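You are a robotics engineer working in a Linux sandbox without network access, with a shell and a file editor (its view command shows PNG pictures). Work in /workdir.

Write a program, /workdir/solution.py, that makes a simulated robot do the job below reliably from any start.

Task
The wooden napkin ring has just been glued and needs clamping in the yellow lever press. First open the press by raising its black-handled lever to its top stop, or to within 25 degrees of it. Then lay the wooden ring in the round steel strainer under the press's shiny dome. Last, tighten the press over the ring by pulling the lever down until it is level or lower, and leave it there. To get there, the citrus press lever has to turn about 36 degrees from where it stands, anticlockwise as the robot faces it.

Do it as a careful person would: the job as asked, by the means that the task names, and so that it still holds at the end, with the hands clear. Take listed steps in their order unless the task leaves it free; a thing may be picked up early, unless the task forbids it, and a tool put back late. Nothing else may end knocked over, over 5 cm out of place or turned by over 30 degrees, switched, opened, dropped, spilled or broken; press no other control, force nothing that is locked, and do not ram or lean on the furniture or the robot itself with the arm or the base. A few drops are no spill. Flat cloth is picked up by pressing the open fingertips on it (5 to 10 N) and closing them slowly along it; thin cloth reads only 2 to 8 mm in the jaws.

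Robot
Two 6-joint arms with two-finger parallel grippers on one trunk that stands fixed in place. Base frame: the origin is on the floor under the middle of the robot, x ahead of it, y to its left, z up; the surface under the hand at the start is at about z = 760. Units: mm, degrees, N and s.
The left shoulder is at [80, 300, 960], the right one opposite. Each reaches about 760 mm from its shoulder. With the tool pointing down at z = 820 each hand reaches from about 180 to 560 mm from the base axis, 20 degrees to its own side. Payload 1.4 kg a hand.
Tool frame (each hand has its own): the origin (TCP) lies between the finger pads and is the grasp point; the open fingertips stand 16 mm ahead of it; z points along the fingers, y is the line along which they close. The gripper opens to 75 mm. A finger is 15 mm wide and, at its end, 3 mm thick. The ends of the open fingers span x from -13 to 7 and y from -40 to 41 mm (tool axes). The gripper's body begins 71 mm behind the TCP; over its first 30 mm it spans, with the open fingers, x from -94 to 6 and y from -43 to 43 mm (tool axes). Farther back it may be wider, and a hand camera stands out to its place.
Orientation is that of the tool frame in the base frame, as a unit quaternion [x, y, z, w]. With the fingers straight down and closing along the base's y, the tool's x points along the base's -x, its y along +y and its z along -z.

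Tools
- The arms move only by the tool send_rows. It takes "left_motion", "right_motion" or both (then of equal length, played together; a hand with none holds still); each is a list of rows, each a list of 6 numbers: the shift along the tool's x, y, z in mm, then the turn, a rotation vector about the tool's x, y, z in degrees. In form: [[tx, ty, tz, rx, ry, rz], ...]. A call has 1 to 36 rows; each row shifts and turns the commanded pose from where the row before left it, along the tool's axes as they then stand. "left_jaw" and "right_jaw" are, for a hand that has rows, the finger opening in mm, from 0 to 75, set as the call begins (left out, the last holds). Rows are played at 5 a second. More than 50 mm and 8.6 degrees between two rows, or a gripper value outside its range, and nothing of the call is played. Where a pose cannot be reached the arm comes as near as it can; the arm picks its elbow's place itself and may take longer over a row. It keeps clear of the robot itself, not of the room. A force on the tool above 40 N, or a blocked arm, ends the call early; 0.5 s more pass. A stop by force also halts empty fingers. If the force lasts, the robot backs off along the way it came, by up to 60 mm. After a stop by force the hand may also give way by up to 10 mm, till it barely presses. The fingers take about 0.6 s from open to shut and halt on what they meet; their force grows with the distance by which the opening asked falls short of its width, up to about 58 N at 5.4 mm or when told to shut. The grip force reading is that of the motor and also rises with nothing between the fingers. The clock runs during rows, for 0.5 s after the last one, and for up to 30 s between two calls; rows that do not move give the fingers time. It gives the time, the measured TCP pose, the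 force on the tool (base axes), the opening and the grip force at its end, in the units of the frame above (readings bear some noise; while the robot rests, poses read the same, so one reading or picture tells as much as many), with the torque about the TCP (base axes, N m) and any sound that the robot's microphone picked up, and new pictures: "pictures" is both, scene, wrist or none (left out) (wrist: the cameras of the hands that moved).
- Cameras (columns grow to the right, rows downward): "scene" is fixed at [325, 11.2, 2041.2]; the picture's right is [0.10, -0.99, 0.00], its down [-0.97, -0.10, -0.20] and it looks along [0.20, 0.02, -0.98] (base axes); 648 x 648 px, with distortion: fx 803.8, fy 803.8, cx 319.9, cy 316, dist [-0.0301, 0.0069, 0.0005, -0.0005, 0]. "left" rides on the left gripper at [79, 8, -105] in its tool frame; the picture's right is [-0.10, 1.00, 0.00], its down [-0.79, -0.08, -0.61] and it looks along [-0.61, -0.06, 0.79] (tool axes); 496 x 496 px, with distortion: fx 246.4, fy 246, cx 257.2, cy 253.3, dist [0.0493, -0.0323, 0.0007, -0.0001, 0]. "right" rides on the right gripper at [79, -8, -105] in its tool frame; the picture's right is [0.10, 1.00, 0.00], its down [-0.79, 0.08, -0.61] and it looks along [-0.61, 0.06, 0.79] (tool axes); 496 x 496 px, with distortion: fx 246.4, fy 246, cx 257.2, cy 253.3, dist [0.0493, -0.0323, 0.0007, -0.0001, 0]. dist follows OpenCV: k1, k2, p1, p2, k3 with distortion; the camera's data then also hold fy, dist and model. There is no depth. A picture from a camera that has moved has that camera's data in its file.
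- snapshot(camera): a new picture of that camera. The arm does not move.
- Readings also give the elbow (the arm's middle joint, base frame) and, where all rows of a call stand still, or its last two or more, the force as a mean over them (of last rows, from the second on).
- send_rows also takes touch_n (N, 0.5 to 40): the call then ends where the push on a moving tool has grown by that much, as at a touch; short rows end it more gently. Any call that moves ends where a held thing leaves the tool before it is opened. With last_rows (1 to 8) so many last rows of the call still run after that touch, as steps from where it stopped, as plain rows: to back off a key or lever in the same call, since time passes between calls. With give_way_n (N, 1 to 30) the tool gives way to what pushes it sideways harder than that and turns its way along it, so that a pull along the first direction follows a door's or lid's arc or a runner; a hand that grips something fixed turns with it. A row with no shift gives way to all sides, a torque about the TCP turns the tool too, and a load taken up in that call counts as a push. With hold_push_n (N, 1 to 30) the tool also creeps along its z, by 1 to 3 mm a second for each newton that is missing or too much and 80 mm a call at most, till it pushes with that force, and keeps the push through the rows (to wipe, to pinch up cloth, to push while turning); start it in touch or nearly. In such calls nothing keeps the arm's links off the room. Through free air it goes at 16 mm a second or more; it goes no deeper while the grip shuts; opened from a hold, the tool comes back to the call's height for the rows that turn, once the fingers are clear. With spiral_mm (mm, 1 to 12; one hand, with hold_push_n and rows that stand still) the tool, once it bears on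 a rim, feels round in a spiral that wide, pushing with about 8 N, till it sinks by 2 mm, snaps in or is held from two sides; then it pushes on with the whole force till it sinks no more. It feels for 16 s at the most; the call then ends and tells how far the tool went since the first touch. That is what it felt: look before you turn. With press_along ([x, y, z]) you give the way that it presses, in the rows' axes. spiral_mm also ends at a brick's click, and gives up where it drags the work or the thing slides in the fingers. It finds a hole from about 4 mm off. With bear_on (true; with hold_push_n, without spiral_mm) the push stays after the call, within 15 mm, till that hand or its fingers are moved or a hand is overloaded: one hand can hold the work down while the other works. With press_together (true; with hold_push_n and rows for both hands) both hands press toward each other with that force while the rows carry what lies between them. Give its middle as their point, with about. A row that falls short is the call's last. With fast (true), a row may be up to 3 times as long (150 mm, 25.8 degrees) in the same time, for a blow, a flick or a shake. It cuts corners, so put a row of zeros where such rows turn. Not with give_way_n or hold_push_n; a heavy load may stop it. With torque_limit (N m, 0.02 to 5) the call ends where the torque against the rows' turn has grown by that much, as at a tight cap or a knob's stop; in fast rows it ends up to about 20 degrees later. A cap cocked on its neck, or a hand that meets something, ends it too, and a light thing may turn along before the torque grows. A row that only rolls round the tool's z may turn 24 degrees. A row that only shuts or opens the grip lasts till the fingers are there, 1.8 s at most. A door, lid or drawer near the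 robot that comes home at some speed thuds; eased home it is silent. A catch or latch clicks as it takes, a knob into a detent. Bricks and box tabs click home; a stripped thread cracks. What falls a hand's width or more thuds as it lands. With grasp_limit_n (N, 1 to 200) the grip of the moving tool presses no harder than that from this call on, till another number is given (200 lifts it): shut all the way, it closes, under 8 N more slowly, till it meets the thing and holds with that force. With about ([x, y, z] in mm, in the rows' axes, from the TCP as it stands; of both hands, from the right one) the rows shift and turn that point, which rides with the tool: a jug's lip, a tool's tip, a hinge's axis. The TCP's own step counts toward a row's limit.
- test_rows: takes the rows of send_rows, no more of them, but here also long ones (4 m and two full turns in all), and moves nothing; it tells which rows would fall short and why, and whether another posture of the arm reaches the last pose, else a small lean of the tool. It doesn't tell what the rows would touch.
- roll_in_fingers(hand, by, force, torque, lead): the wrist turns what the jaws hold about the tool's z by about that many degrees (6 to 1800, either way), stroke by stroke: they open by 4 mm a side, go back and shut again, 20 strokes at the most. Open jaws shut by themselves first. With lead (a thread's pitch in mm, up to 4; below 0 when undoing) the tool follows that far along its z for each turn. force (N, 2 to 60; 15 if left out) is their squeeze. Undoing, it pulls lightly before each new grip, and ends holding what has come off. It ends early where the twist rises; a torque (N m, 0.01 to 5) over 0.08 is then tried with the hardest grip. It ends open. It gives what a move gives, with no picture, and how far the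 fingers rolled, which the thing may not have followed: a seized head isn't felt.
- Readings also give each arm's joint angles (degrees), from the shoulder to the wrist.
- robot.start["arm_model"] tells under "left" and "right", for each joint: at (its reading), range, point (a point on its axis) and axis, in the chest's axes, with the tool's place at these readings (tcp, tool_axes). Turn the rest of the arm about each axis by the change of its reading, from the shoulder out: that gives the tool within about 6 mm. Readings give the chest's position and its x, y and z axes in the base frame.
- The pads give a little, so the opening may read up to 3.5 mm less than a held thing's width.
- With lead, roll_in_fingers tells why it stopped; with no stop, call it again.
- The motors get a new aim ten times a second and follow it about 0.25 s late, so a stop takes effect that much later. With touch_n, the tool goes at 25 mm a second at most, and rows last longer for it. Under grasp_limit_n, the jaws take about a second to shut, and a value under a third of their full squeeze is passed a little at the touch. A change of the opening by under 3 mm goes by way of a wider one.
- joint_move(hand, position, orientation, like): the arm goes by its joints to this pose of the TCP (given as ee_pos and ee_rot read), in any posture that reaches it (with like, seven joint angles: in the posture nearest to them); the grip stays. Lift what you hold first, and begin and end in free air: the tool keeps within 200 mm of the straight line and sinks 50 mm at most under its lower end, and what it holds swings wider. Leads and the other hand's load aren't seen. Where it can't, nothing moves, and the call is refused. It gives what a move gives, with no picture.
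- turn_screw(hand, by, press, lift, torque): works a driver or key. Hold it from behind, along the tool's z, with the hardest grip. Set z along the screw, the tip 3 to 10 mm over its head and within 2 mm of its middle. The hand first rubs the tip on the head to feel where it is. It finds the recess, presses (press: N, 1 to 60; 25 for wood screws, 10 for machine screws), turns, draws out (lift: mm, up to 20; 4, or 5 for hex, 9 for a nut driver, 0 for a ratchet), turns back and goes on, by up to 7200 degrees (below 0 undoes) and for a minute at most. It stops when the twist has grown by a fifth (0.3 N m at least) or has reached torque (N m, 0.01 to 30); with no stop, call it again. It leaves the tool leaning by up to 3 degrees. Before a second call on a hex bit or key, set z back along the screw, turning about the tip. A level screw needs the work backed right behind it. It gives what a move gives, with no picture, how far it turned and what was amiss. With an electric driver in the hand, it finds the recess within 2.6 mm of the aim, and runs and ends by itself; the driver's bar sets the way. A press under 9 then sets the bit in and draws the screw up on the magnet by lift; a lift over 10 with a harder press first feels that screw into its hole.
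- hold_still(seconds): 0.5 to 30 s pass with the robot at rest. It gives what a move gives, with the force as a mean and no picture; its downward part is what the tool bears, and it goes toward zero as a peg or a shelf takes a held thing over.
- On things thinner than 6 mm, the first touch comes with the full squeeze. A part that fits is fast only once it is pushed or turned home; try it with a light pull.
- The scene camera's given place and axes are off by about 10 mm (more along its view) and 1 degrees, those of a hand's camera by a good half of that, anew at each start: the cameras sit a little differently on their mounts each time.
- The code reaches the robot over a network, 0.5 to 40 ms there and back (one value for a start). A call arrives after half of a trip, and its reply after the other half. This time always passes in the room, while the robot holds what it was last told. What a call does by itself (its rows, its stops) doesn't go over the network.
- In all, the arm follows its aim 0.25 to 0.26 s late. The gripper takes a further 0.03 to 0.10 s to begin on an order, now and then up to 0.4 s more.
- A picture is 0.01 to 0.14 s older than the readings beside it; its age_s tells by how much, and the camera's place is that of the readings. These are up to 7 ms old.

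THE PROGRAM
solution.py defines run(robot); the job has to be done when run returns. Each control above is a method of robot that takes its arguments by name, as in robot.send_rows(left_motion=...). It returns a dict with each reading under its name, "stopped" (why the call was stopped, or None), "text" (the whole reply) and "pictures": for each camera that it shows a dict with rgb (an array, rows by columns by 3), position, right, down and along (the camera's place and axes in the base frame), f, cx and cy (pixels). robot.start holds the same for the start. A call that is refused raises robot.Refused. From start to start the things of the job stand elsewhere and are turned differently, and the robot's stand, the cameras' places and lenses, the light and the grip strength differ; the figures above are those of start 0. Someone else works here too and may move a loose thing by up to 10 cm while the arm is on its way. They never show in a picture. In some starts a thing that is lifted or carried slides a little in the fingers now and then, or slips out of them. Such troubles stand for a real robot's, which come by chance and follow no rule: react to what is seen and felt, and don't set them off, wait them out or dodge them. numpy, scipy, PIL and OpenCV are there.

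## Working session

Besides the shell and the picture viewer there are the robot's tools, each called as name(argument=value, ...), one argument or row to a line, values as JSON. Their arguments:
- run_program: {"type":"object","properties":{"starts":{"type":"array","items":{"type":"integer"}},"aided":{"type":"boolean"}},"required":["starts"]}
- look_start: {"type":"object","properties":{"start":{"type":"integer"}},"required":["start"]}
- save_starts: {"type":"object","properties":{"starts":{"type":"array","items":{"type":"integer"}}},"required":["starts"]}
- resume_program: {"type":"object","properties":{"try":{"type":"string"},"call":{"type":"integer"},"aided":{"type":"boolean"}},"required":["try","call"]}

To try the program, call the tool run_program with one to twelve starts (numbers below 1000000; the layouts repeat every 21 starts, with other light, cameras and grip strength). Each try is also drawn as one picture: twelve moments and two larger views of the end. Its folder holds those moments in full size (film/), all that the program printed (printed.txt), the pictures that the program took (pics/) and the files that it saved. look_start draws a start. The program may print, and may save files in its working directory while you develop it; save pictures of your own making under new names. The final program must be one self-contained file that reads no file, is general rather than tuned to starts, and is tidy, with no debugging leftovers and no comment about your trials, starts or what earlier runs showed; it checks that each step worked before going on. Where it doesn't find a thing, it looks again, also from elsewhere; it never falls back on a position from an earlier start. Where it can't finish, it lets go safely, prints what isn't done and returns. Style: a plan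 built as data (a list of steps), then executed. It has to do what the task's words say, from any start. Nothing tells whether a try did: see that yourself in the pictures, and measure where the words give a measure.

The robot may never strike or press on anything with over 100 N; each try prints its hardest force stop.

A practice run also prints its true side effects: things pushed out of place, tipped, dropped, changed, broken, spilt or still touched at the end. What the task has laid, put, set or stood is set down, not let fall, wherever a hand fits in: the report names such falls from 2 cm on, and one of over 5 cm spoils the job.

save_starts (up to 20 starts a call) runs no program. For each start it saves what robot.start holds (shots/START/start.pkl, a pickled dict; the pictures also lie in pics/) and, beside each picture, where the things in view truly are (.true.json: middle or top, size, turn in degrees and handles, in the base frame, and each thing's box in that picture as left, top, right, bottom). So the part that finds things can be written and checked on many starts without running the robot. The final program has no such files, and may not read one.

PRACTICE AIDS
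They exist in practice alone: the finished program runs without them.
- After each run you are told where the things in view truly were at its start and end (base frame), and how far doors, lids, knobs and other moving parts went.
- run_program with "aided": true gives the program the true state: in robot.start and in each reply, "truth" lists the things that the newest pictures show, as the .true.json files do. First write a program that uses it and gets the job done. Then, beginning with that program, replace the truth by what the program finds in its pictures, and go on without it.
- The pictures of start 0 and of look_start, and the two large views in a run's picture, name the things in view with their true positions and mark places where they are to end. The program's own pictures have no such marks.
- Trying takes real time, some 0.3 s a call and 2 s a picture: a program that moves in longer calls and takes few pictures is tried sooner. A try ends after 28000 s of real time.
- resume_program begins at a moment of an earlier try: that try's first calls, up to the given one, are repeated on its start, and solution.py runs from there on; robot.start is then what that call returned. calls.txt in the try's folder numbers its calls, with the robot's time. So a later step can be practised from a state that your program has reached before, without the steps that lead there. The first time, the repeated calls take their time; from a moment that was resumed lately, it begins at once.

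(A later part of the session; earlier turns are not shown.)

```bash
cd /workdir/dev && cat p6_job.py
```

```text
# ---------------------------------------------------------------- the job

PICK_PITCH = 40.0       # as shallow as the camera under the hand allows on the bench
HANDLE_DEPTH = 12.0     # how far behind the TCP the handle lies in the fingers
LAY_PITCH = 14.0        # shallow enough for the back of the fingers to stay clear of the dome


def heading(yaw):
    return turn(yaw * Z) @ X


class Job:
    """What is known of the press and the ring, and the actions and checks that the plan is made of."""

    def __init__(self, robot):
        self.robot = robot
        self.hands = [Hand(robot, "right"), Hand(robot, "left")]
        self.hand = self.hands[0]
        self.press = self.lever = self.picked_at = None
        self.scene_view = None
        self.firmness = 0

    # ---- getting about

    def use(self, hand):
        if hand is not self.hand:
            self.hand.move(self.hand.home)
            self.hand = hand

    def obstacles(self):
        return placed(self.press, press_parts(self.lever))

    def travel(self, tool, **options):
        """Takes the working hand to a pose: straight, or drawn back toward the robot where the press is near."""
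        hand = self.hand
        needed = min(40, clearance([hand.tool, tool], OPEN, self.obstacles())) - 5
        for drawn in (0, 50, 100):
            way = [hand.tool, *(shifted(end, -drawn * X) for end in (hand.tool, tool) if drawn), tool]
            poses = [between(first, last, 25) for first, last in zip(way, way[1:])]
            if clearance(sum(poses, []), OPEN, self.obstacles()) > needed:
                break
        hand.move(*way[1:], **options)

    def back_off(self):
        """Draws the working hand away from whatever it is at; an empty hand opens first."""
        hand = self.hand
        if hand.ring is not None and hand.gap < 20:
            hand.ring = None
        if hand.ring is None:
            hand.grip(max(hand.gap, RELEASE_GAP))
        if self.press is not None and clearance([hand.tool], hand.gap, self.obstacles()) < 60 or hand.tool[2, 3] < 900:
            lifted = shifted(hand.tool, (28 if hand.ring is not None else 4) * Z)
            hand.try_move(lifted, lifted @ pose(-90 * Z), step=12)
        hand.command = hand.reading if hand.lag > 18 else hand.command
        hand.try_move(hand.home, jaw=None if hand.ring is not None else OPEN)

    def give_up(self):
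        """Puts a held ring back where it was taken, and leaves both hands open and clear."""
        self.back_off()
        hand = self.hand
        if hand.ring is not None:
            above = shifted(self.picked_at, 60 * Z)
            hand.try_move(above)
            hand.try_move(self.picked_at, step=8, touch_n=10)
            hand.grip(OPEN)
            hand.ring = None
            hand.try_move(above, hand.home)

    # ---- seeing

    def scene(self):
        return Camera(self.robot.snapshot(camera="scene")["pictures"]["scene"])

    def press_seen_from(self, tool, lever, shown=range(ROD)):
        """The press in the axes of the working hand's camera, with cues on the parts to be shown."""
        parts = [(corners, cue if part in shown else None) for part, (corners, cue) in enumerate(press_parts(lever))]
        return placed(inverse(tool @ self.hand.mount) @ self.press, parts) + self.hand.in_own_view()

    def sight_press(self):
        """Fits the press in the hand's picture. That tells where the hand truly is, and the lever's angle."""
        hand = self.hand
        camera, tool, sight = hand.look(), hand.tool, hand.view[:3, 2]
        spread = [8, 8, 8, 2, 2, 2] if hand.has_seen_press else [18, 18, 12, 4, 4, 4]
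        fits = []
        for depth, roll in itertools.product((0, -18, 18), (0, -4, 4)):
            fits.append(Fit(camera, lambda values: self.press_seen_from(nudged(tool, values), self.lever, range(DOME)),
                            np.zeros(6), spread, np.r_[depth * sight, roll * sight], span=50 if fits else 25))
            if fits[-1].support() > 0.85:
                break
        standing = max(fits, key=Fit.support)
        if standing.support() < 0.6 or standing.support(FOOT) < 0.5:
            return False
        lever = best_lever(camera, lambda lever: self.press_seen_from(nudged(tool, standing.values), lever),
                           np.arange(-12, TOP_STOP + 3, 1.5))
        fit = Fit(camera, lambda values: self.press_seen_from(nudged(tool, values), values[6]),
                  np.r_[np.zeros(6), lever], spread + [3], np.r_[standing.values, lever], reaches=(4, 3, 2, 2))
        hand.correct(nudged(tool, fit.values))
        hand.has_seen_press, self.lever = True, fit.values[6]
        return True

    def sight_handle(self):
        """Fits the lever's handle in the hand's picture from close by, and corrects the hand's place by it."""
        hand = self.hand
        camera, tool = hand.look(), hand.tool
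        fit = max((Fit(camera, lambda values: self.press_seen_from(nudged(tool, values), self.lever, [HANDLE]),
                       np.zeros(6), [8, 8, 8, 1.5, 1.5, 1.5], np.r_[depth * tool[:3, 2], 0, 0, 0], span=45)
                   for depth in (0, -15, 15)), key=Fit.support)
        if fit.support() > 0.6:
            hand.correct(nudged(tool, fit.values))
        return fit.support() > 0.6

    def viewpoints(self):
        """Poses from which the working hand sees the whole press, those that show most of it first."""
        middle, found = apply(self.press, (0, -55, 0)), []
        for swing, (distance, height, pitch) in itertools.product((0, 12, -12, 24, -24), SURVEYS):
            yaw = bearing(middle - self.hand.shoulder) + swing
            tool = pose(middle - distance * heading(yaw) + height * Z, pointing(yaw, pitch))
            if self.hand.ease([tool]) > 3 and clearance([tool], OPEN, self.obstacles()) > 60:
                shown = np.bincount(Outline(self.hand.lens, self.press_seen_from(tool, self.lever)).solid, minlength=ROD)
                found.append((shown.sum() + 3 * (shown[HANDLE] + shown[HEAD]) - abs(swing), tool))
        return [tool for _, tool in sorted(found, key=lambda view: -view[0])]

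    def survey(self):
        """Looks at the whole press with the working hand, from further places if need be."""
        for tool in self.viewpoints()[:3]:
            self.travel(tool)
            if self.sight_press():
                return
        raise Trouble("the press is not where it was seen")

    def sight_ring(self, expected=None):
        """The ring on the bench as the working hand sees it, or None. Its height corrects the hand's."""
        hand = self.hand
        camera, ring = hand.look(), None
        if expected is not None:
            fit = fit_ring(camera, hand.view, expected, [8, 8, 7, 1, 1, 10], hand.in_own_view(), span=30)
            ring = fit.ring if fit.support() > 0.8 else None
        if ring is None:
            ring = ring_on_bench(camera, hand.view, self.press, self.lever, hand.in_own_view())
        if ring is None:
            return None
        rests_at = floor_under(ring[:3, 3], self.press) + (RING_HALF_HEIGHT if lies_flat(ring) else RING_RADIUS)
        rise = (rests_at - ring[2, 3]) * Z
        hand.correct(shifted(hand.tool, rise))
        return shifted(ring, rise)

    def find_ring(self):
        """Looks for the ring from above with the hands out of the way, then with each hand's camera."""
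        self.hand.move(self.hand.home, jaw=OPEN)
        for _ in range(2):
            ring = ring_on_bench(self.scene(), self.scene_view, self.press, self.lever)
            if ring is not None:
                return ring
        for hand in self.hands:
            self.use(hand)
            for yaw in (0, 35, -25):
                yaw *= -hand.outward
                hand.move(pose((*(hand.shoulder + 250 * heading(yaw))[:2], BENCH_Z + 240), pointing(yaw, 65)))
                ring = self.sight_ring()
                if ring is not None:
                    return ring
        raise Trouble("the ring is nowhere to be seen")

    def sight_held_ring(self):
        """Updates how the ring sits in the fingers, and raises Trouble if it is gone."""
        hand = self.hand
        camera = hand.look()
        if hand.gap < 20:
            raise Trouble("the ring slipped out of the fingers")
        fit = max((fit_ring(camera, hand.mount, nudged(hand.ring, (0, 0, 0, 0, tilt, 0)), [5, 1.5, 5, 1, 8, 1],
                            hand.in_own_view(fingers=False), span=20) for tilt in (0, -15, 15)), key=Fit.support)
        if fit.support() > 0.55:
            hand.ring = fit.ring

    # ---- the press

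    def park_hands(self):
        for hand in self.hands:
            hand.move(shifted(hand.tool, (-30, 0, 40)), hand.home, jaw=OPEN)

    def hands_are_parked(self):
        return all(np.linalg.norm((hand.tool - hand.home)[:3, 3]) < 40 for hand in self.hands)

    def find_press(self):
        for _ in range(3):
            camera = self.scene()
            found = press_from_above(camera)
            if found:
                (self.press, self.lever), self.scene_view = found, camera.pose
                for hand in self.hands:
                    hand.forget()
                return

    def press_is_found(self):
        return self.press is not None

    # ---- the lever

    def at_handle(self, lever, yaw, rise, radius):
        """The tool's pose with the handle between its fingers, which point toward yaw and, near the top, upward."""
        along = self.press[:3, :3] @ turn((90 - lever) * X) @ Z
        fingers = pointing(bearing(self.press[:3, 0]) + yaw, -rise * np.sin(np.radians(lever)))[:, 2]
        closing = unit(np.cross(along, fingers))
        axes = np.column_stack([np.cross(closing, fingers), closing, fingers])
        return pose(apply(self.press, PIVOT) + radius * along + HANDLE_DEPTH * fingers, axes)

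    def choose_lever_hold(self, goal):
        """The hand, and its hold on the handle, that follow the lever to the goal with most ease and room."""
        choices, levers = [], np.linspace(self.lever, goal, 5)
        for hand, yaw, rise, radius in itertools.product(self.hands, (0, 12, 24), (0, 15, 23, 30), (180, 200)):
            hold = (-hand.outward * yaw, rise, radius)
            arc = [self.at_handle(lever, *hold) for lever in levers]
            ease = hand.ease([arc[0] @ pose(-100 * Z), *arc, arc[-1] @ pose(-100 * Z)])
            if ease >= 0:
                room = min(clearance([tool], OPEN, placed(self.press, press_parts(lever))[:HANDLE])
                           for tool, lever in zip(arc, levers))
                merit = min(ease, 15) + min(room, 35) - 0.1 * (yaw + rise) + 4 * (hand is self.hand)
                if room > 12:
                    choices.append((merit, hand, hold))
        if not choices:
            raise Trouble("the lever is out of reach")
        return max(choices, key=lambda choice: choice[0])[1:]

    def take_handle(self, hold):
        """Closes the working hand on the lever's handle."""
        hand, there = self.hand, self.at_handle(self.lever, *hold)
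        self.travel(there @ pose(-90 * Z), jaw=OPEN)
        if not self.sight_handle():
            raise Trouble("the lever's handle is not where it was seen")
        hand.move(there @ pose(-50 * Z), step=15)
        if hand.try_move(there, step=10, touch_n=20) or hand.lag > 15:
            raise Trouble("the hand met something on its way to the handle")
        hand.grip(0, force=12)
        if abs(hand.gap - HANDLE_WIDTH) > 6:
            raise Trouble("the fingers missed the lever's handle")
        hand.correct(there)

    def lever_in_hand(self):
        """The lever's angle as told by the place of the hand that holds it."""
        _, across, up = apply(inverse(self.press) @ self.hand.tool, -HANDLE_DEPTH * Z) - PIVOT
        return np.degrees(np.arctan2(up, -across))

    def swing_lever(self, stop, lean):
        """Turns the lever to a stop. The soft arm trails its command; at the stop it comes to trail
        lean degrees more than on the way, and that ends the swing."""
        sense = np.sign(lean)
        hand, hold = self.choose_lever_hold(stop + lean + 4 * sense)
        self.use(hand)
        self.survey()
        self.take_handle(hold)
        sent, trail, free_trail = self.lever, 0, 4
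        while sense * (stop - self.lever) > -4 and trail < min(free_trail + abs(lean), 25):
            left = sense * (stop - self.lever)
            levers = sent + sense * np.linspace(0, np.clip(left - 6, 2, 15), 6)
            stopped = hand.try_move(*(self.at_handle(lever, *hold) for lever in levers[1 if left > 10 else -1:]), step=12)
            sent, self.lever = levers[-1], self.lever_in_hand()
            trail = sense * (sent - self.lever)
            free_trail = trail if sense * (stop - self.lever) > 5 else min(free_trail, trail)
            if stopped:
                break
        hand.try_move(hand.tool, step=8)
        hand.grip(OPEN)
        hand.move(hand.tool @ pose(-100 * Z), step=20)

    def raise_lever(self):
        self.swing_lever(TOP_STOP, 3 + self.firmness)

    def lever_is_up(self):
        self.survey()
        return self.lever > TOP_STOP - (3 if self.firmness < 2 else 10)

    def lower_lever(self):
        self.swing_lever(CLAMPED, -7 - 2 * self.firmness)

    def lever_is_down(self):
        self.survey()
        return self.lever <= 0

    # ---- the ring

    def ways_to_ring(self, ring):
        """For each direction worth trying: the poses to look from, to close in from and to grip at."""
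        middle = ring[:3, 3]
        if lies_flat(ring):
            side = bearing(self.press[:3, 0])
            for yaw in side + np.array([35, 45, 25, 55, 10, 70, 0, 85, -15, -30]):
                ahead = heading(yaw)
                grip = pose(middle - 4 * ahead + 8 * Z, pointing(yaw, PICK_PITCH))
                yield pose(middle - 75 * ahead + 110 * Z, pointing(yaw, 55)), shifted(grip, 35 * Z - 40 * ahead), grip
        else:
            axis = (bearing(ring[:3, 2]) + 90) % 180 - 90
            for yaw in (axis, axis - 180 * np.sign(axis)):
                grip = pose(middle + 5 * Z, pointing(yaw, 90))
                yield shifted(grip, 110 * Z), shifted(grip, 55 * Z), grip

    def choose_way_to_ring(self, ring):
        choices = []
        for hand in self.hands:
            for rank, way in enumerate(self.ways_to_ring(ring)):
                room = clearance(way, PICK_GAP, self.obstacles())
                if room > 2 and hand.ease(way) >= 0:
                    choices.append((min(room, 18) - 0.3 * rank, hand, way))
            if choices:
                return max(choices, key=lambda choice: choice[0])[1:]
        raise Trouble("no hand can get at the ring")

    def pick_ring(self):
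        if self.hand.ring is not None:
            return
        ring = self.find_ring()
        hand, _ = self.choose_way_to_ring(ring)
        self.use(hand)
        if not hand.has_seen_press:
            self.survey()
        stage = 0
        for _ in range(8):
            chosen, way = self.choose_way_to_ring(ring)
            if chosen is not hand:
                break
            hand.move(way[stage], jaw=OPEN)
            before, ring = ring, self.sight_ring(ring)
            if ring is None:
                break
            if np.linalg.norm(ring[:3, 3] - before[:3, 3]) > 20 or lies_flat(ring) != lies_flat(before):
                hand.move(way[0])
                stage = 0
            elif stage == 0:
                stage = 1
            else:
                return self.close_on_ring(ring, way)
        raise Trouble("the ring is not where it was seen")

    def close_on_ring(self, ring, planned):
        hand = self.hand
        _, ready, grip = min(self.ways_to_ring(ring),
                             key=lambda way: np.linalg.norm(way[2][:3, :3] - planned[2][:3, :3]))
        stopped = hand.creep(shifted(grip, 0.3 * (ready - grip)[:3, 3]), rounds=1, jaw=PICK_GAP) or hand.creep(grip, step=5)
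        if stopped:
            raise Trouble(f"the hand was stopped at the ring: {stopped}")
        hand.grip(0)
        if abs(hand.gap - 2 * RING_RADIUS) > 5:
            raise Trouble("the fingers missed the ring")
        self.picked_at, hand.ring = hand.tool, inverse(hand.tool) @ ring
        hand.ring[1, 3] = 0
        hand.move(shifted(hand.tool, 40 * Z), step=12)

    def ring_is_held(self):
        if self.hand.ring is not None:
            self.sight_held_ring()
        return self.hand.ring is not None

    def laying_pose(self, yaw, pitch, short):
        """The tool's pose with the held ring's lowest edge on the strainer's floor, so that the ring,
        let go, settles flat this far short of the middle."""
        axes = pointing(yaw, pitch)
        ring = pose(rotation=axes) @ self.hand.ring
        axis = ring[:3, 2] * np.sign(ring[2, 2])
        cos, sin = axis[2], np.hypot(*axis[:2])
        settles = -axis * (1, 1, 0) * (RING_HALF_HEIGHT + RING_RADIUS * sin / (1 + cos))
        middle = (apply(self.press, STRAINER) - short * heading(yaw) - settles
                  + (RING_HALF_HEIGHT * cos + RING_RADIUS * sin) * Z)
        tool = pose(middle - ring[:3, 3], axes)
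        undersides = apply(tool, [(7, RING_RADIUS, z) for z in range(-60, 17, 2)]) - apply(self.press, STRAINER * (1, 1, 0))
        over_rim = np.hypot(*undersides[:, :2].T) > RIM_RADIUS - 5
        return shifted(tool, max(0, RIM_Z + 1 - undersides[over_rim, 2].min()) * Z)

    def way_into_strainer(self, yaw):
        """The poses outside the strainer, over it and down in it, far enough from the dome."""
        for short, pitch in itertools.product((6, 10, 14), (LAY_PITCH, LAY_PITCH - 5)):
            down = self.laying_pose(yaw, pitch, short)
            over = shifted(down, 30 * Z - 7 * heading(yaw))
            way = [shifted(over, -75 * heading(yaw)), over, down]
            if clearance(way, RELEASE_GAP, self.obstacles()[COLUMN:]) > 8:
                return way
        return None

    def lay_ring(self):
        hand = self.hand
        for yaw in bearing(self.press[:3, 0]) + np.array([60, 50, 40, 25, 10, 0, -15, -30]):
            way = self.way_into_strainer(yaw)
            beside = apply(self.press, STRAINER) - 150 * heading(yaw)
            looking = pose(beside + 95 * Z, pointing(yaw, 32))
            if way and hand.ease([looking, *way]) >= 0:
                break
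        else:
            raise Trouble("there is no way into the strainer")
        low = pose((*beside[:2], hand.tool[2, 3]), pointing(yaw, PICK_PITCH + 5))
        around = shifted(hand.tool, -40 * self.press[:3, 1])
        direct = clearance(between(hand.tool, low, 20), hand.gap, self.obstacles()) > 10
        hand.move(*([] if direct else [around]), low, looking, step=25)
        self.sight_held_ring()
        if not self.sight_press():
            self.survey()
        hand.move(way[0], step=20)
        self.sight_held_ring()
        way = self.way_into_strainer(yaw)
        if not way:
            raise Trouble("the ring sits badly in the fingers")
        stopped = hand.creep(way[0], rounds=1) or hand.creep(way[1], step=10, rounds=2, touch_n=22)
        if stopped:
            raise Trouble(f"the hand was stopped on the way into the strainer: {stopped}")
        self.sight_held_ring()
        down = (self.way_into_strainer(yaw) or way)[2]
        hand.creep(shifted(down, -2 * Z), step=5, touch_n=22)
        if hand.gap > 20 and np.linalg.norm((hand.tool - down)[:3, 3]) > 10:
            raise Trouble("the ring did not get down to the strainer's floor")
        hand.grip(RELEASE_GAP)
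        hand.ring = None
        hand.move(shifted(hand.tool, 12 * Z - 10 * heading(yaw)), way[0], step=8)
        hand.move(looking, jaw=OPEN)

    def ring_is_in(self):
        self.survey()
        clarity, _ = ring_in_strainer(self.hand.look(), self.hand.view, self.press)
        return clarity > 0.15

    def clear_hands(self):
        self.hand.move(self.hand.home, jaw=OPEN)


SURVEYS = [(190, 380, 45), (190, 440, 50), (190, 500, 54), (150, 420, 52)]
PICK_GAP, RELEASE_GAP, CLAMPED = 68.0, 54.0, -2.0

Step = collections.namedtuple("Step", "name action check tries back")

PLAN = [
    Step("move the hands out of the way", Job.park_hands, Job.hands_are_parked, tries=2, back=0),
    Step("find the press", Job.find_press, Job.press_is_found, tries=4, back=0),
    Step("raise the lever to its top stop", Job.raise_lever, Job.lever_is_up, tries=4, back=0),
    Step("pick up the ring", Job.pick_ring, Job.ring_is_held, tries=6, back=0),
    Step("lay the ring in the strainer", Job.lay_ring, Job.ring_is_in, tries=6, back=1),
    Step("pull the lever down to level or lower", Job.lower_lever, Job.lever_is_down, tries=3, back=0),
    Step("move the hands clear", Job.clear_hands, Job.hands_are_parked, tries=2, back=0),
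]


def run(robot):
    job, failures, index = Job(robot), collections.Counter(), 0
    while index < len(PLAN):
        step = PLAN[index]
        job.firmness = failures[step]
        try:
            step.action(job)
            if not step.check(job):
                raise Trouble("its check failed")
            print(f"done: {step.name}")
            index += 1
        except (Trouble, robot.Refused) as trouble:
            failures[step] += 1
            print(f"trouble with '{step.name}': {trouble}")
            if failures[step] >= step.tries:
                job.give_up()
                print("not done: " + "; ".join(left.name for left in PLAN[index:]))
                return
            job.back_off()
            job.find_press()
            index -= step.back
```

```bash
cd /workdir/dev && cat p1_geometry.py p2_shapes.py p4_seeing.py p9_debug.py build.sh lg.sh
```

```text
"""Clamp a wooden napkin ring in a lever press: open the press, lay the ring in, pull the lever down.

Lengths are mm, angles degrees, and poses 4 x 4 matrices.
"""
import collections
import itertools

import cv2
import numpy as np
from scipy.spatial import ConvexHull
from scipy.spatial.transform import Rotation

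X, Y, Z = np.eye(3)
BENCH_Z = 760.0


# ---------------------------------------------------------------- poses

def unit(vector):
    return np.asarray(vector, float) / np.linalg.norm(vector)


def turn(vector):
    """Rotation matrix of a rotation vector in degrees."""
    return cv2.Rodrigues(np.radians(np.asarray(vector, float)))[0]


def turn_vector(rotation):
    return np.degrees(Rotation.from_matrix(rotation).as_rotvec())


def pose(position=(0, 0, 0), rotation=np.eye(3)):
    matrix = np.eye(4)
    matrix[:3, :3], matrix[:3, 3] = rotation, position
    return matrix


def inverse(frame):
    return pose(-frame[:3, :3].T @ frame[:3, 3], frame[:3, :3].T)


def apply(frame, points):
    return np.asarray(points, float) @ frame[:3, :3].T + frame[:3, 3]


def shifted(frame, shift):
    return pose(shift) @ frame


def nudged(frame, change):
    """The frame moved by change[:3] and turned about its own origin by change[3:6]."""
    return pose(frame[:3, 3] + change[:3], turn(change[3:6]) @ frame[:3, :3])


def pointing(yaw, pitch):
    """Tool axes with the fingers toward yaw, pitch below level, closing horizontally."""
    return turn(yaw * Z) @ turn((90 + pitch) * Y)


def bearing(vector):
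    return np.degrees(np.arctan2(vector[1], vector[0]))


# ---------------------------------------------------------------- shapes (convex, as corner points)

def block(centre, half, rounding=0.0):
    signs = np.array([(i, j, k) for i in (-1, 1) for j in (-1, 1) for k in (-1, 1)])
    octant = [unit(np.array([i, j, k])) for i in (0, 1) for j in (0, 1) for k in (0, 1) if i + j + k]
    corner = np.array(half) - rounding + rounding * np.array(octant if rounding else octant[:1])
    return (signs[:, None] * corner).reshape(-1, 3) + centre


def lathed(centre, profile, sides=24):
    """A solid of revolution round the vertical through centre, from (radius, height) pairs."""
    angles = np.linspace(0, 2 * np.pi, sides, endpoint=False)
    circle = np.column_stack([np.cos(angles), np.sin(angles), np.zeros(sides)])
    return np.vstack([radius * circle + (*centre, height) for radius, height in profile])


# The press, in its own frame: the origin is under the middle of its foot, the lever points to -y.
STRAINER = np.array([0.0, -35.0, 146.0])    # middle of the strainer's floor
RIM_RADIUS, RIM_Z = 53.5, 165.0
FOOT_HALF = np.array([85.0, 110.0, 9.0])
PIVOT = np.array([40.0, 75.0, 360.0])
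HANDLE_WIDTH = 26.0
TOP_STOP = 85.3                             # the lever's angle above level at its top stop
DOME_TRAVEL = 1.1                           # mm for each degree of the lever
FOOT, HEAD, BRACKET, BOWL, COLUMN, DOME, DOME_ARM, COLLAR, HANDLE, ROD = range(10)
STANDING_PARTS = [
    (block((0, 0, 9), FOOT_HALF, 7.5), "warm"),
    (block((0, 75, 358), (26.5, 24.6, 27), 11), "warm"),
    (block((0, 52, 135), (17.4, 37, 6.6), 2), "warm"),
    (lathed(STRAINER[:2], [(RIM_RADIUS, RIM_Z), (51, 138), (4, 110)]), "steel"),
    (lathed((0, 75), [(13, 18), (13, 340)], 12), None)]
SLIDING_PARTS = [
    (lathed(STRAINER[:2], [(46, 270), (45, 279), (40, 289), (29, 299), (14, 305)]), "steel"),
    (block((0, 20, 309), (14.2, 55, 7.6), 2), "warm"),
    (lathed((0, 75), [(20, 286), (20, 324)], 16), "warm")]
TURNING_PARTS = [
    (lathed((0, 0), [(12.5, 146), (12.5, 236)], 16), "dark"),
    (lathed((0, 0), [(7, 0), (7, 140)], 8), None)]

RING_RADIUS, RING_HALF_HEIGHT = 22.0, 14.0
RING = lathed((0, 0), [(RING_RADIUS, -RING_HALF_HEIGHT), (RING_RADIUS, RING_HALF_HEIGHT)], 32)

# A finger in tool axes, with its inner face at y = 0, and the rest of the hand.
FINGERTIP = np.array([(5.5, 0, 16), (5.5, 2.5, 16), (-4.5, 0, 16), (-4.5, 2.5, 16),
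                      (5.5, 0, -20), (5.5, 9.2, -20), (-36, 0, -20)])
FINGER = np.array([(7, 0, 16), (7, 3, 16), (-4, 0, 16), (7, 0, -20), (7, 10, -20), (-45, 0, -31), (-45, 12, -31),
                   (7, 0, -62), (7, 27, -62), (-94, 0, -51), (-94, 12, -51), (-94, 0, -66), (-94, 25, -66)])
PALM = block((-44, 0, -80), (50, 50, 24))
WRIST = np.vstack([block((-44, 0, -170), (42, 42, 40)), block((84, 0, -114), (14, 20, 14))])


def press_parts(lever):
    """The press's solids, each with the cue that shows its outline, for the lever at this angle."""
    sunk = DOME_TRAVEL * (TOP_STOP - lever) * Z
    swung = pose(PIVOT, turn((90 - lever) * X))
    return (STANDING_PARTS + [(corners - sunk, cue) for corners, cue in SLIDING_PARTS]
            + [(apply(swung, corners), cue) for corners, cue in TURNING_PARTS])


def both_fingers(shape, gap):
    return [(shape + gap / 2 * Y) * (1, side, 1) for side in (1, -1)]


def placed(frame, solids):
    return [(apply(frame, corners), cue) for corners, cue in solids]


def clearance(tool_poses, gap, solids):
    """The least distance between the hand, at any of these poses, and the solids."""
    fingers = both_fingers(FINGER, gap)
    points = np.vstack([PALM, WRIST] + [(finger[:, None] + finger).reshape(-1, 3) / 2 for finger in fingers])
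    points = np.vstack([apply(tool, points) for tool in tool_poses])
    faces = [ConvexHull(corners).equations for corners, _ in solids]
    return min((points @ face[:, :3].T + face[:, 3]).max(axis=1).min() for face in faces)


# ---------------------------------------------------------------- finding things from above

def press_from_above(camera):
    """The press's pose and its lever's angle, or None. Trims the camera's pose to agree with them."""
    yellow = ((camera.cues["warm"] > 0.42) & (camera.rgb[..., 1] > 0.55 * camera.rgb[..., 0])).astype(np.uint8)
    count, _, stats, centres = cv2.connectedComponentsWithStats(cv2.morphologyEx(yellow, cv2.MORPH_OPEN, np.ones((5, 5))))
    if count < 2:
        return None
    middle = camera.on_level(centres[1 + stats[1:, cv2.CC_STAT_AREA].argmax()], BENCH_Z + 60)

    def press_pose(values):
        return pose((*values[:2], BENCH_Z), turn(values[2] * Z))

    def model(values):
        solids = placed(inverse(nudged(camera.pose, values[4:])) @ press_pose(values), press_parts(values[3]))
        return [(corners, None if cue == "steel" else cue) for corners, cue in solids]

    guesses = [np.r_[middle[:2], yaw, lever, np.zeros(6)] for yaw in range(-60, 61, 10) for lever in range(0, 86, 21)]
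    guesses.sort(key=lambda guess: -Outline(camera, model(guess), 5).best_shift(45, 4)[1])
    fit = max((Fit(camera, model, guess, [80, 80, 20, 30, 3, 3, 10, 0.3, 0.3, 0.3], span=45) for guess in guesses[:6]),
              key=Fit.support)
    if fit.support() < 0.6:
        return None
    press = press_pose(fit.values)
    camera.pose = nudged(camera.pose, fit.values[4:])
    return press, fit.values[3]


def best_lever(camera, solids_at, levers):
    """Of these lever angles, the one at which the press's moving parts lie best on edges."""
    def merit(lever):
        outline = Outline(camera, solids_at(lever))
        distances, clarity = outline.edges(3)
        weights = np.select([outline.solid == HANDLE, outline.solid >= DOME], [2, 1])
        return (clarity * (np.abs(distances) < 2) - 0.5) @ weights

    return max(levers, key=merit)


def floor_under(point, press):
    """The height of what a ring at this place rests on: the press's foot or the bench."""
    on_foot = (np.abs(apply(inverse(press), point)[:2]) < FOOT_HALF[:2]).all()
    return BENCH_Z + (2 * FOOT_HALF[2] if on_foot else 0)


def resting_rings(point, floor):
    """The ways a ring can rest near a point: flat, or on its side in several directions."""
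    flat = pose((*point[:2], floor + RING_HALF_HEIGHT))
    return [flat] + [pose((*point[:2], floor + RING_RADIUS), turn(yaw * Z) @ turn(90 * Y)) for yaw in range(0, 180, 30)]


def lies_flat(ring):
    return abs(ring[2, 2]) > np.cos(np.radians(45))


def fit_ring(camera, view, ring, spread, hidden_by=(), span=0):
    """Fits the ring near the given pose; view is the camera's pose in the same frame."""
    def model(values):
        return [(apply(inverse(view) @ nudged(ring, values), RING), "wood"), *hidden_by]

    fit = Fit(camera, model, np.zeros(6), spread, span=span, blur=2.5, reaches=(6, 4, 3, 2, 2))
    fit.ring = nudged(ring, fit.values)
    return fit


def round_contrast(image, cell, band, other):
    """By how much the image, nearly all round each place, is higher between the radii of band than of other."""
    reach = int(max(*band, *other) / cell) + 1
    offsets = np.mgrid[-reach:reach + 1, -reach:reach + 1] * cell
    distance, angle = np.hypot(*offsets), np.arctan2(*offsets)
    contrasts = []
    for sector in np.linspace(0, 2 * np.pi, 8, endpoint=False):
        high, low = ((np.cos(angle - sector) > 0.85) & (distance > near) & (distance < far) for near, far in (band, other))
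        contrasts.append(cv2.filter2D(image, -1, high / high.sum() - low / low.sum()))
    return np.sort(contrasts, axis=0)[:6].mean(axis=0)


def wood_spots(camera, view, press, lever):
    """Places on the bench, best first, where a ring-sized patch is woodier than all round it."""
    cell = 3
    grid = np.mgrid[200:800:cell, -600:600:cell, BENCH_Z + 20:BENCH_Z + 21][..., 0].transpose(1, 2, 0)
    points = apply(inverse(view), grid.reshape(-1, 3))
    pixels = camera.project(points)
    hidden = np.zeros(camera.rgb.shape[:2], np.uint8)
    for corners, _ in placed(inverse(view) @ press, press_parts(lever)[HEAD:]):
        if corners[:, 2].min() > 20:
            cv2.fillConvexPoly(hidden, cv2.convexHull(camera.project(corners).astype(np.int32)), 1)
    seen = ((points[:, 2] > 50) & camera.shows(pixels)).reshape(grid.shape[:2])
    pixels = pixels.reshape(*grid.shape[:2], 2)
    wood = sample(camera.cues["wood"], pixels)
    score = round_contrast(wood, cell, (9, 22), (30, 40)) * seen * (sample(hidden, pixels) == 0)
    score *= cv2.blur(wood, (13, 13)) > 0.08
    peaks = np.argwhere((score == cv2.dilate(score, np.ones((15, 15)))) & (score > 0.03))
    return [grid[i, j] for i, j in sorted(peaks, key=lambda peak: -score[tuple(peak)])[:4]]


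def ring_on_bench(camera, view, press, lever, hidden_by=()):
    """The pose of the ring, wherever on the bench this picture shows it, or None."""
    for spot in wood_spots(camera, view, press, lever):
        fits = [fit_ring(camera, view, ring, [10, 10, 7, 1, 1, 15], hidden_by, span=8)
                for ring in resting_rings(spot, floor_under(spot, press))]
        best = max(fits, key=lambda fit: fit.support() + 0.1 * lies_flat(fit.ring))
        if best.support() > 0.72:
            return best.ring
    return None


def ring_in_strainer(camera, view, press):
    """How clearly the pale top of a ring that lies flat shows in the strainer, and how far off its middle.

    The steel mirrors the ring, so its outline is of no use here.
    """
    grid = np.mgrid[-60:61, -60:61, 2 * RING_HALF_HEIGHT:2 * RING_HALF_HEIGHT + 1][..., 0].transpose(1, 2, 0)
    pixels = camera.project(apply(inverse(view) @ press, STRAINER + grid.reshape(-1, 3))).reshape(121, 121, 2)
    pale = round_contrast(np.log(sample(camera.rgb[..., 0], pixels) + 25), 1, (17.5, 21.5), (8, 15))
    wooden = cv2.blur(sample(camera.cues["wood"], pixels), (31, 31)) > 0.15
    off_middle = np.linalg.norm(grid[..., :2], axis=2)
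    score = pale * wooden * (off_middle < RIM_RADIUS - RING_RADIUS + 3)
    return score.max(), off_middle.flat[score.argmax()]

# ---- development logging
import sys as _sys, pickle as _pickle
np.set_printoptions(precision=1,suppress=True,linewidth=200)
_log=open('log.txt','w'); _n=[0]; _fits=[]
def _L(*a): print(*a,file=_log,flush=True)
def _show(fit,name):
    z=np.ascontiguousarray(np.clip(fit.camera.rgb[...,::-1],0,255).astype(np.uint8))
    if len(fit.agrees):
        for u,a in zip(fit.outline.at,fit.agrees): cv2.circle(z,tuple(np.round(u).astype(int).tolist()),0,(255,0,0) if a else (0,0,255),-1)
    _n[0]+=1; cv2.putText(z,f'{_n[0]} {name} {fit.support():.2f}',(5,490),0,.6,(0,255,0),2); cv2.imwrite(f'fit{_n[0]:02d}.jpg',z)
_fi=Fit.__init__
def _fi2(s,*a,**k): _fi(s,*a,**k); _fits.append(s)
Fit.__init__=_fi2
def _wrap(name):
    f=getattr(Job,name)
    def g(s,*a,**k):
        _fits.clear(); r=f(s,*a,**k); h=s.hand
        F=[x for x in _fits if len(x.values)==7 or hasattr(x,'ring')]; b=max(F,key=Fit.support) if F else (max(_fits,key=Fit.support) if _fits else None)
        if b is not None: _show(b,name)
        _L('  >',_n[0],name,h.side,'sup',b and round(b.support(),2),'n',len(_fits),'H',b and round(b.support(HANDLE),2),'off',h.offset,'skew',turn_vector(h.skew),'lever',round(s.lever,1),
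           'ret',r if not isinstance(r,np.ndarray) else (r[:3,3]-s.press[:3,3],r[:3,2]),
           'held',None if h.ring is None else (h.ring[:3,3],round(float(np.degrees(np.arctan2(abs(h.ring[2,2]),h.ring[0,2]*np.sign(h.ring[2,2])))),1)))
        return r
    setattr(Job,name,g)
for _m in ('sight_press','sight_handle','sight_ring','sight_held_ring'): _wrap(_m)
_lih=Job.lever_in_hand
def _lih2(s):
    r=_lih(s); f=_sys._getframe(1).f_locals; _L('     sent',round(f['levers'][-1],1),'read',round(r,1),'trail',round(f['levers'][-1]-r,1)); return r
Job.lever_in_hand=_lih2
_ris=ring_in_strainer
def ring_in_strainer(*a):
    r=_ris(*a); _L('  > in strainer',round(float(r[0]),2),round(float(r[1]),1)); return r
_run=run
class _R:
    def __init__(s,r): s.r=r; s.start=r.start; s.Refused=r.Refused; s.k=0
    def snapshot(s,**k): s.k+=1; return s.r.snapshot(**k)
    def __getattr__(s,n): return getattr(s.r,n)
    def send_rows(s,**k):
        s.k+=1; r=s.r.send_rows(**k); h='left' if 'left_motion' in k else 'right'; f=_sys._getframe(1); H=f.f_locals['self']
        while f.f_code.co_name in('_play','move','try_move','creep','grip','look','travel'): f=f.f_back
        extra=[l for l in r['text'].split('\n') if not l.startswith(('left','right','chest','t:'))]
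        _L(s.k,f.f_code.co_name,h[0],f"t{r['t']}",'n',len(k[h+'_motion']),np.array(r[h+'_ee_pos']),'lag',np.array(r[h+'_ee_pos'])-H.command[:3,3],round(float(np.degrees((Rotation.from_quat(r[h+'_ee_rot'])*Rotation.from_matrix(H.command[:3,:3]).inv()).magnitude())),1),'F',np.array(r[h+'_contact_force']),'gap',r[h+'_finger_gap'],{a:b for a,b in k.items() if 'motion' not in a} or '',extra or '')
        return r
def run(robot): _run(_R(robot))
cd /workdir/dev; cat p1_geometry.py p2_shapes.py p3_vision.py p4_seeing.py p5_hand.py p6_job.py > ../solution.py
[ "$1" = debug ] && cat p9_debug.py >> ../solution.py
python3 -m py_compile ../solution.py && echo built
# usage: lg.sh run from-pattern count
sed -n "/$2/,\$p" /workdir/runs/$1/log.txt | head -$3 | sed 's/array//g; s/held None//; s/ H 0.0//; s/ret None//; s/ret True//; s/ret False/FALSE/; s/grasp_limit_n/gl/' | tr -s ' ' | cut -c1-${4:-190}
```

```bash
cd /workdir/dev && cat p3_vision.py; ls ../runs
```

```text
# ---------------------------------------------------------------- fitting shapes to pictures

class Camera:
    """One picture, its lens, and the cues along whose edges outlines are fitted."""

    def __init__(self, picture):
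        axes = np.column_stack([picture["right"], picture["down"], picture["along"]])
        self.pose = pose(picture["position"], Rotation.from_matrix(axes).as_matrix())
        self.focal = np.array([picture["f"], picture.get("fy", picture["f"])])
        self.centre = np.array([picture["cx"], picture["cy"]])
        self.distortion = np.array(picture.get("dist", np.zeros(5)), float)
        self.rgb = cv2.GaussianBlur(np.asarray(picture["rgb"], np.float32), (0, 0), 0.7)
        self.rgb *= self._white_balance()
        red, green, blue = self.rgb.transpose(2, 0, 1)
        wood = 2 * (red - green - 0.6 * np.maximum(green - blue - 1.2 * np.maximum(red - green, 10), 0)) / (red + 40)
        dark = -0.4 * np.log(self.rgb.max(axis=2) + 25)
        self.cues = {"warm": (red - blue) / (red + 50), "wood": np.maximum(wood, -0.1), "dark": dark, "steel": dark}

    def _white_balance(self):
        """Gains that make the bench grey, or the whole picture where the bench is out of view."""
        bench = np.mgrid[430:860:15, -400:400:15, BENCH_Z:BENCH_Z + 1].reshape(3, -1).T
        points = apply(inverse(self.pose), bench)
        pixels = self.project(points)
        pixels = pixels[(points[:, 2] > 50) & self.shows(pixels)].astype(int)
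        colours = self.rgb[pixels[:, 1], pixels[:, 0]] if len(pixels) > 150 else self.rgb[::8, ::8].reshape(-1, 3)
        colours = colours[colours.sum(axis=1) >= 0.7 * np.median(colours.sum(axis=1))] + 1
        order = np.argsort(colours[:, 0] / colours[:, 2])
        grey = colours[order[len(order) // 5:len(order) // 2 + 1]].mean(axis=0)
        return np.clip(grey.mean() / grey, 0.75, 1.35)

    def shows(self, pixels):
        return ((pixels > 3) & (pixels < np.array(self.rgb.shape[1::-1]) - 4)).all(axis=1)

    def project(self, points):
        """Pixels of points given in the camera's own axes."""
        flat = points[:, :2] / np.maximum(points[:, 2:], 1.0)
        k1, k2, p1, p2, k3 = self.distortion
        x, y = flat.T
        r2 = np.minimum(x * x + y * y, 2.5)
        radial = 1 + r2 * (k1 + r2 * (k2 + r2 * k3))
        bent = np.column_stack([x * radial + 2 * p1 * x * y + p2 * (r2 + 2 * x * x),
                                y * radial + p1 * (r2 + 2 * y * y) + 2 * p2 * x * y])
        return bent * self.focal + self.centre

    def on_level(self, pixel, height):
        """Where a pixel's ray meets a horizontal plane, in the base frame."""
        matrix = np.array([[self.focal[0], 0, self.centre[0]], [0, self.focal[1], self.centre[1]], [0, 0, 1]])
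        flat = cv2.undistortPoints(np.array([[pixel]], float), matrix, self.distortion).ravel()
        ray = self.pose[:3, :3] @ (*flat, 1)
        return self.pose[:3, 3] + ray * (height - self.pose[2, 3]) / ray[2]


def sample(image, pixels):
    return cv2.remap(image, pixels.astype(np.float32), None, cv2.INTER_LINEAR, borderMode=cv2.BORDER_REPLICATE)


class Outline:
    """Points along the visible outlines of solids, given as (corners in camera axes, cue or None)."""

    def __init__(self, camera, solids, spacing=3.0):
        self.camera = camera
        hulls, rows, first = [], [], 0
        for corners, _ in solids:
            flat = corners[:, :2] / np.maximum(corners[:, 2:], 1.0) * camera.focal
            order = cv2.convexHull(flat.astype(np.float32), returnPoints=False).ravel()
            sides = flat[np.roll(order, -1)] - flat[order]
            lengths = np.linalg.norm(sides, axis=1) + 1e-9
            normals = np.column_stack([sides[:, 1], -sides[:, 0]]) / lengths[:, None]
            hulls.append((order, flat[order], sides, lengths, normals))
        for index, ((corners, cue), (order, starts, sides, lengths, normals)) in enumerate(zip(solids, hulls)):
            if cue and corners[:, 2].min() > 20:
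                ends = np.cumsum(lengths)
                along = np.arange(0, ends[-1], spacing)
                side = np.searchsorted(ends, along, "right")
                share = 1 - (ends[side] - along) / lengths[side]
                flat = starts[side] + share[:, None] * sides[side]
                free = np.ones(len(flat), bool)
                for other, (_, other_starts, _, _, other_normals) in enumerate(hulls):
                    if other != index and solids[other][0][:, 2].min() > 1:
                        free &= (flat @ other_normals.T - (other_starts * other_normals).sum(axis=1)).max(axis=1) > 3
                a, b = order[side], np.roll(order, -1)[side]
                share = share * corners[a, 2] / (share * corners[a, 2] + (1 - share) * corners[b, 2])
                rows.append(np.column_stack([first + a, first + b, share, normals[side], np.full(len(a), index)])[free])
            first += len(corners)
        self.table = np.vstack(rows) if rows else np.zeros((0, 6))
        pixels = self.pixels(solids)
        inside = camera.shows(pixels)
        self.table, self.at = self.table[inside], pixels[inside]
        self.normals, self.solid = self.table[:, 3:5], self.table[:, 5].astype(int)
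        self.cue = np.array([solids[index][1] for index in self.solid])

    def pixels(self, solids):
        """Where the same points lie for the solids in another place."""
        corners = np.vstack([corners for corners, _ in solids])
        a, b, share = self.table[:, 0].astype(int), self.table[:, 1].astype(int), self.table[:, 2:3]
        return self.camera.project(corners[a] * (1 - share) + corners[b] * share)

    def edges(self, reach):
        """For each point, the distance along its normal to the best edge, and that edge's clarity (0 to 1)."""
        steps = np.arange(-reach - 2, reach + 2.01, 0.5)
        lines = self.at[:, None] + steps[None, :, None] * self.normals[:, None]
        drops = np.zeros((len(lines), len(steps) - 4))
        for cue in set(self.cue):
            profile = sample(self.camera.cues[cue], lines[self.cue == cue])
            drop = profile[:, :-4] - profile[:, 4:]
            drops[self.cue == cue] = np.abs(drop) if cue == "steel" else np.maximum(drop, 0)
        steps = steps[2:-2]
        best = 2 + np.argmax((np.sqrt(drops) * np.exp(-0.5 * (steps / (1.3 * reach)) ** 2))[:, 2:-2], axis=1)
        rows = np.arange(len(best))
        for _ in range(2):
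            best = np.clip(best + np.argmax([drops[rows, best + k] for k in (-1, 0, 1)], axis=0) - 1, 1, len(steps) - 2)
        before, peak, after = (drops[rows, best + k] for k in (-1, 0, 1))
        fine = np.clip(0.5 * (before - after) / np.minimum(before - 2 * peak + after, -1e-6), -1, 1)
        return steps[best] + 0.5 * fine, np.clip((peak - 0.015) / 0.06, 0, 1)

    def best_shift(self, span, blur):
        """The shift of the whole outline, up to span pixels, that lays it best on edges, and its score."""
        grid = np.arange(-span, span + 1, max(1, round(blur / 2)))
        shifts = np.stack(np.meshgrid(grid, grid), axis=-1).reshape(-1, 2)
        score = np.zeros(len(shifts))
        for cue in set(self.cue) - {"steel"}:
            image = cv2.GaussianBlur(self.camera.cues[cue], (0, 0), blur)
            at, across = self.at[self.cue == cue][::2], blur * self.normals[self.cue == cue][::2]
            drop = sample(image, shifts[:, None] + at - across) - sample(image, shifts[:, None] + at + across)
            score += np.tanh(drop / 0.1).sum(axis=1)
        score *= 1 - 0.15 * (np.linalg.norm(shifts, axis=1) / span) ** 2
        return shifts[score.argmax()], 2 * score.max() / max(len(self.at), 1)


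class Fit:
    """Fits model(values) -> solids to a picture; spread is how far each value is expected to be off."""

    def __init__(self, camera, model, expected, spread, first=None, span=0, blur=4.0, reaches=(12, 9, 6, 4, 3, 2, 2)):
        self.camera, self.model, self.spread = camera, model, np.array(spread, float)
        self.prior = np.array(expected, float)
        self.values = np.array(expected if first is None else first, float)
        self.agrees, self.solid = np.zeros(0, bool), np.zeros(0, int)
        for reach in ((None,) if span else ()) + tuple(reaches):
            outline = Outline(camera, model(self.values))
            if len(outline.at) < 12:
                return
            if reach is None:
                shift, _ = outline.best_shift(span, blur)
                self._improve(outline, outline.normals @ shift, np.ones(len(outline.at)), 2 * blur)
            else:
                distances, clarity = outline.edges(reach)
                if reach > 4:
                    clarity *= outline.cue != "steel"
                self._improve(outline, distances, clarity, 0.35 * reach)
        self.outline = Outline(camera, model(self.values))
        if len(self.outline.at) >= 12:
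            distances, clarity = self.outline.edges(3)
            self.agrees, self.solid = (np.abs(distances) < 1.5) & (clarity > 0.2), self.outline.solid

    def _improve(self, outline, distances, clarity, scale):
        """One robust least-squares step that moves the outline's points by these distances."""
        nudges = 0.01 * np.diag(self.spread)
        slopes = np.column_stack([((outline.pixels(self.model(self.values + nudge)) - outline.at)
                                   * outline.normals).sum(axis=1) / 0.01 for nudge in nudges])
        offset = (self.values - self.prior) / self.spread
        step, weights = np.zeros(len(offset)), clarity
        for _ in range(6):
            weighted = slopes.T * weights / (2.5 * scale) ** 2
            step = np.linalg.solve(weighted @ slopes + np.eye(len(step)), weighted @ distances - offset)
            weights = clarity / (1 + ((distances - slopes @ step) / scale) ** 2)
        self.values += step * self.spread

    def support(self, *solids):
        """The share of outline points (of these solids, or of all) that lie on an edge."""
        chosen = self.agrees[np.isin(self.solid, solids)] if solids else self.agrees
        return chosen.sum() / max(len(chosen), 12)

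002_start0
003_start10
004_start0
004_start14
004_start16
004_start2
004_start8
005_start0
006_start0
007_start0
008_start0
009_start0
009_start1
009_start2
009_start3
010_start11
010_start12
010_start4
010_start5
010_start6
010_start7
010_start8
010_start9
011_start10
011_start13
011_start14
011_start15
011_start16
011_start17
011_start18
011_start19
```

```bash
cd /workdir/runs/011_start14 && grep -n "take_handle" log.txt | cut -c1-420 | sed 's/array//g' | tr -s ' '; sed -n '76,84p' calls.txt | cut -c1-700
```

```text
7:8 take_handle l t16.5 n 12 [ 563.5 -52.7 1224.6] lag [-1.6 3.2 -1.7] 0.7 F [-3.9 3. 0.6] gap 75.1 {'left_jaw': 75.0} 
10:11 take_handle l t18.5 n 3 [ 586.9 -56.8 1247.5] lag [-5.1 0.1 5. ] 0.4 F [-8.4 5.9 -3. ] gap 75.1 
11:12 take_handle l t21.0 n 6 [ 631. -76.3 1266.8] lag [-4.2 -0.1 8. ] 0.6 F [-9.5 6.8 -3.1] gap 75.1 {'touch_n': 20} 
12:13 take_handle l t25.4 n 3 [ 632.7 -78.6 1263.4] lag [-2.5 -2.4 4.6] 0.2 F [-3.2 2.4 0.2] gap 25.8 {'grasp_limit_n': 12, 'left_jaw': 0.0} 
81:75 take_handle r t101.3 n 12 [ 579.8 24.9 1252.8] lag [-2.4 1.8 -0.8] 0.8 F [-5.9 -3.7 -1.5] gap 74.8 {'right_jaw': 75.0} 
84:78 take_handle r t103.5 n 4 [ 617.2 53.5 1268.8] lag [-3.7 0.7 3.1] 0.7 F [-6.4 -4.4 -2.6] gap 74.8 
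85:79 take_handle r t106.0 n 6 [ 649.7 68. 1297.1] lag [-10.9 -2.3 6.5] 0.7 F [-3.1 -1. 0.6] gap 74.8 {'touch_n': 20} 
86:80 take_handle r t110.8 n 3 [ 670.6 74.7 1247.5] lag [ 10. 4.4 -43.1] 4.5 F [6.5 2.6 0. ] gap 24.9 {'grasp_limit_n': 12, 'right_jaw': 0.0} 
118:106 take_handle r t152.0 n 14 [ 564.9 -106.7 1111.8] lag [-2.7 2.4 5.8] 2.8 F [0.6 0.3 3. ] gap 74.8 {'right_jaw': 75.0} ['stops so far: 1']
121:109 take_handle r t154.2 n 4 [ 612.4 -104.2 1097.8] lag [-3.6 0.4 -0.1] 2.9 F [-5.2 -1.5 -1.5] gap 74.8 ['stops so far: 1']
122:110 take_handle r t156.7 n 6 [ 662.5 -103.6 1097.7] lag [-3.5 -0.5 -0.2] 2.8 F [-5.7 -1.8 -0.1] gap 74.8 {'touch_n': 20} ['stops so far: 1']
123:111 take_handle r t161.1 n 3 [ 663.1 -103.3 1099.7] lag [-2.9 -0.2 1.8] 2.6 F [-3.7 -1.5 -0.5] gap 25.2 {'grasp_limit_n': 12, 'right_jaw': 0.0} ['stops so far: 1']
76 102.0 s send_rows
77 102.0 s snapshot
78 103.5 s send_rows
79 106.0 s send_rows
80 110.8 s send_rows
81 112.9 s send_rows
82 114.7 s send_rows
83 116.3 s send_rows
84 117.8 s send_rows
```

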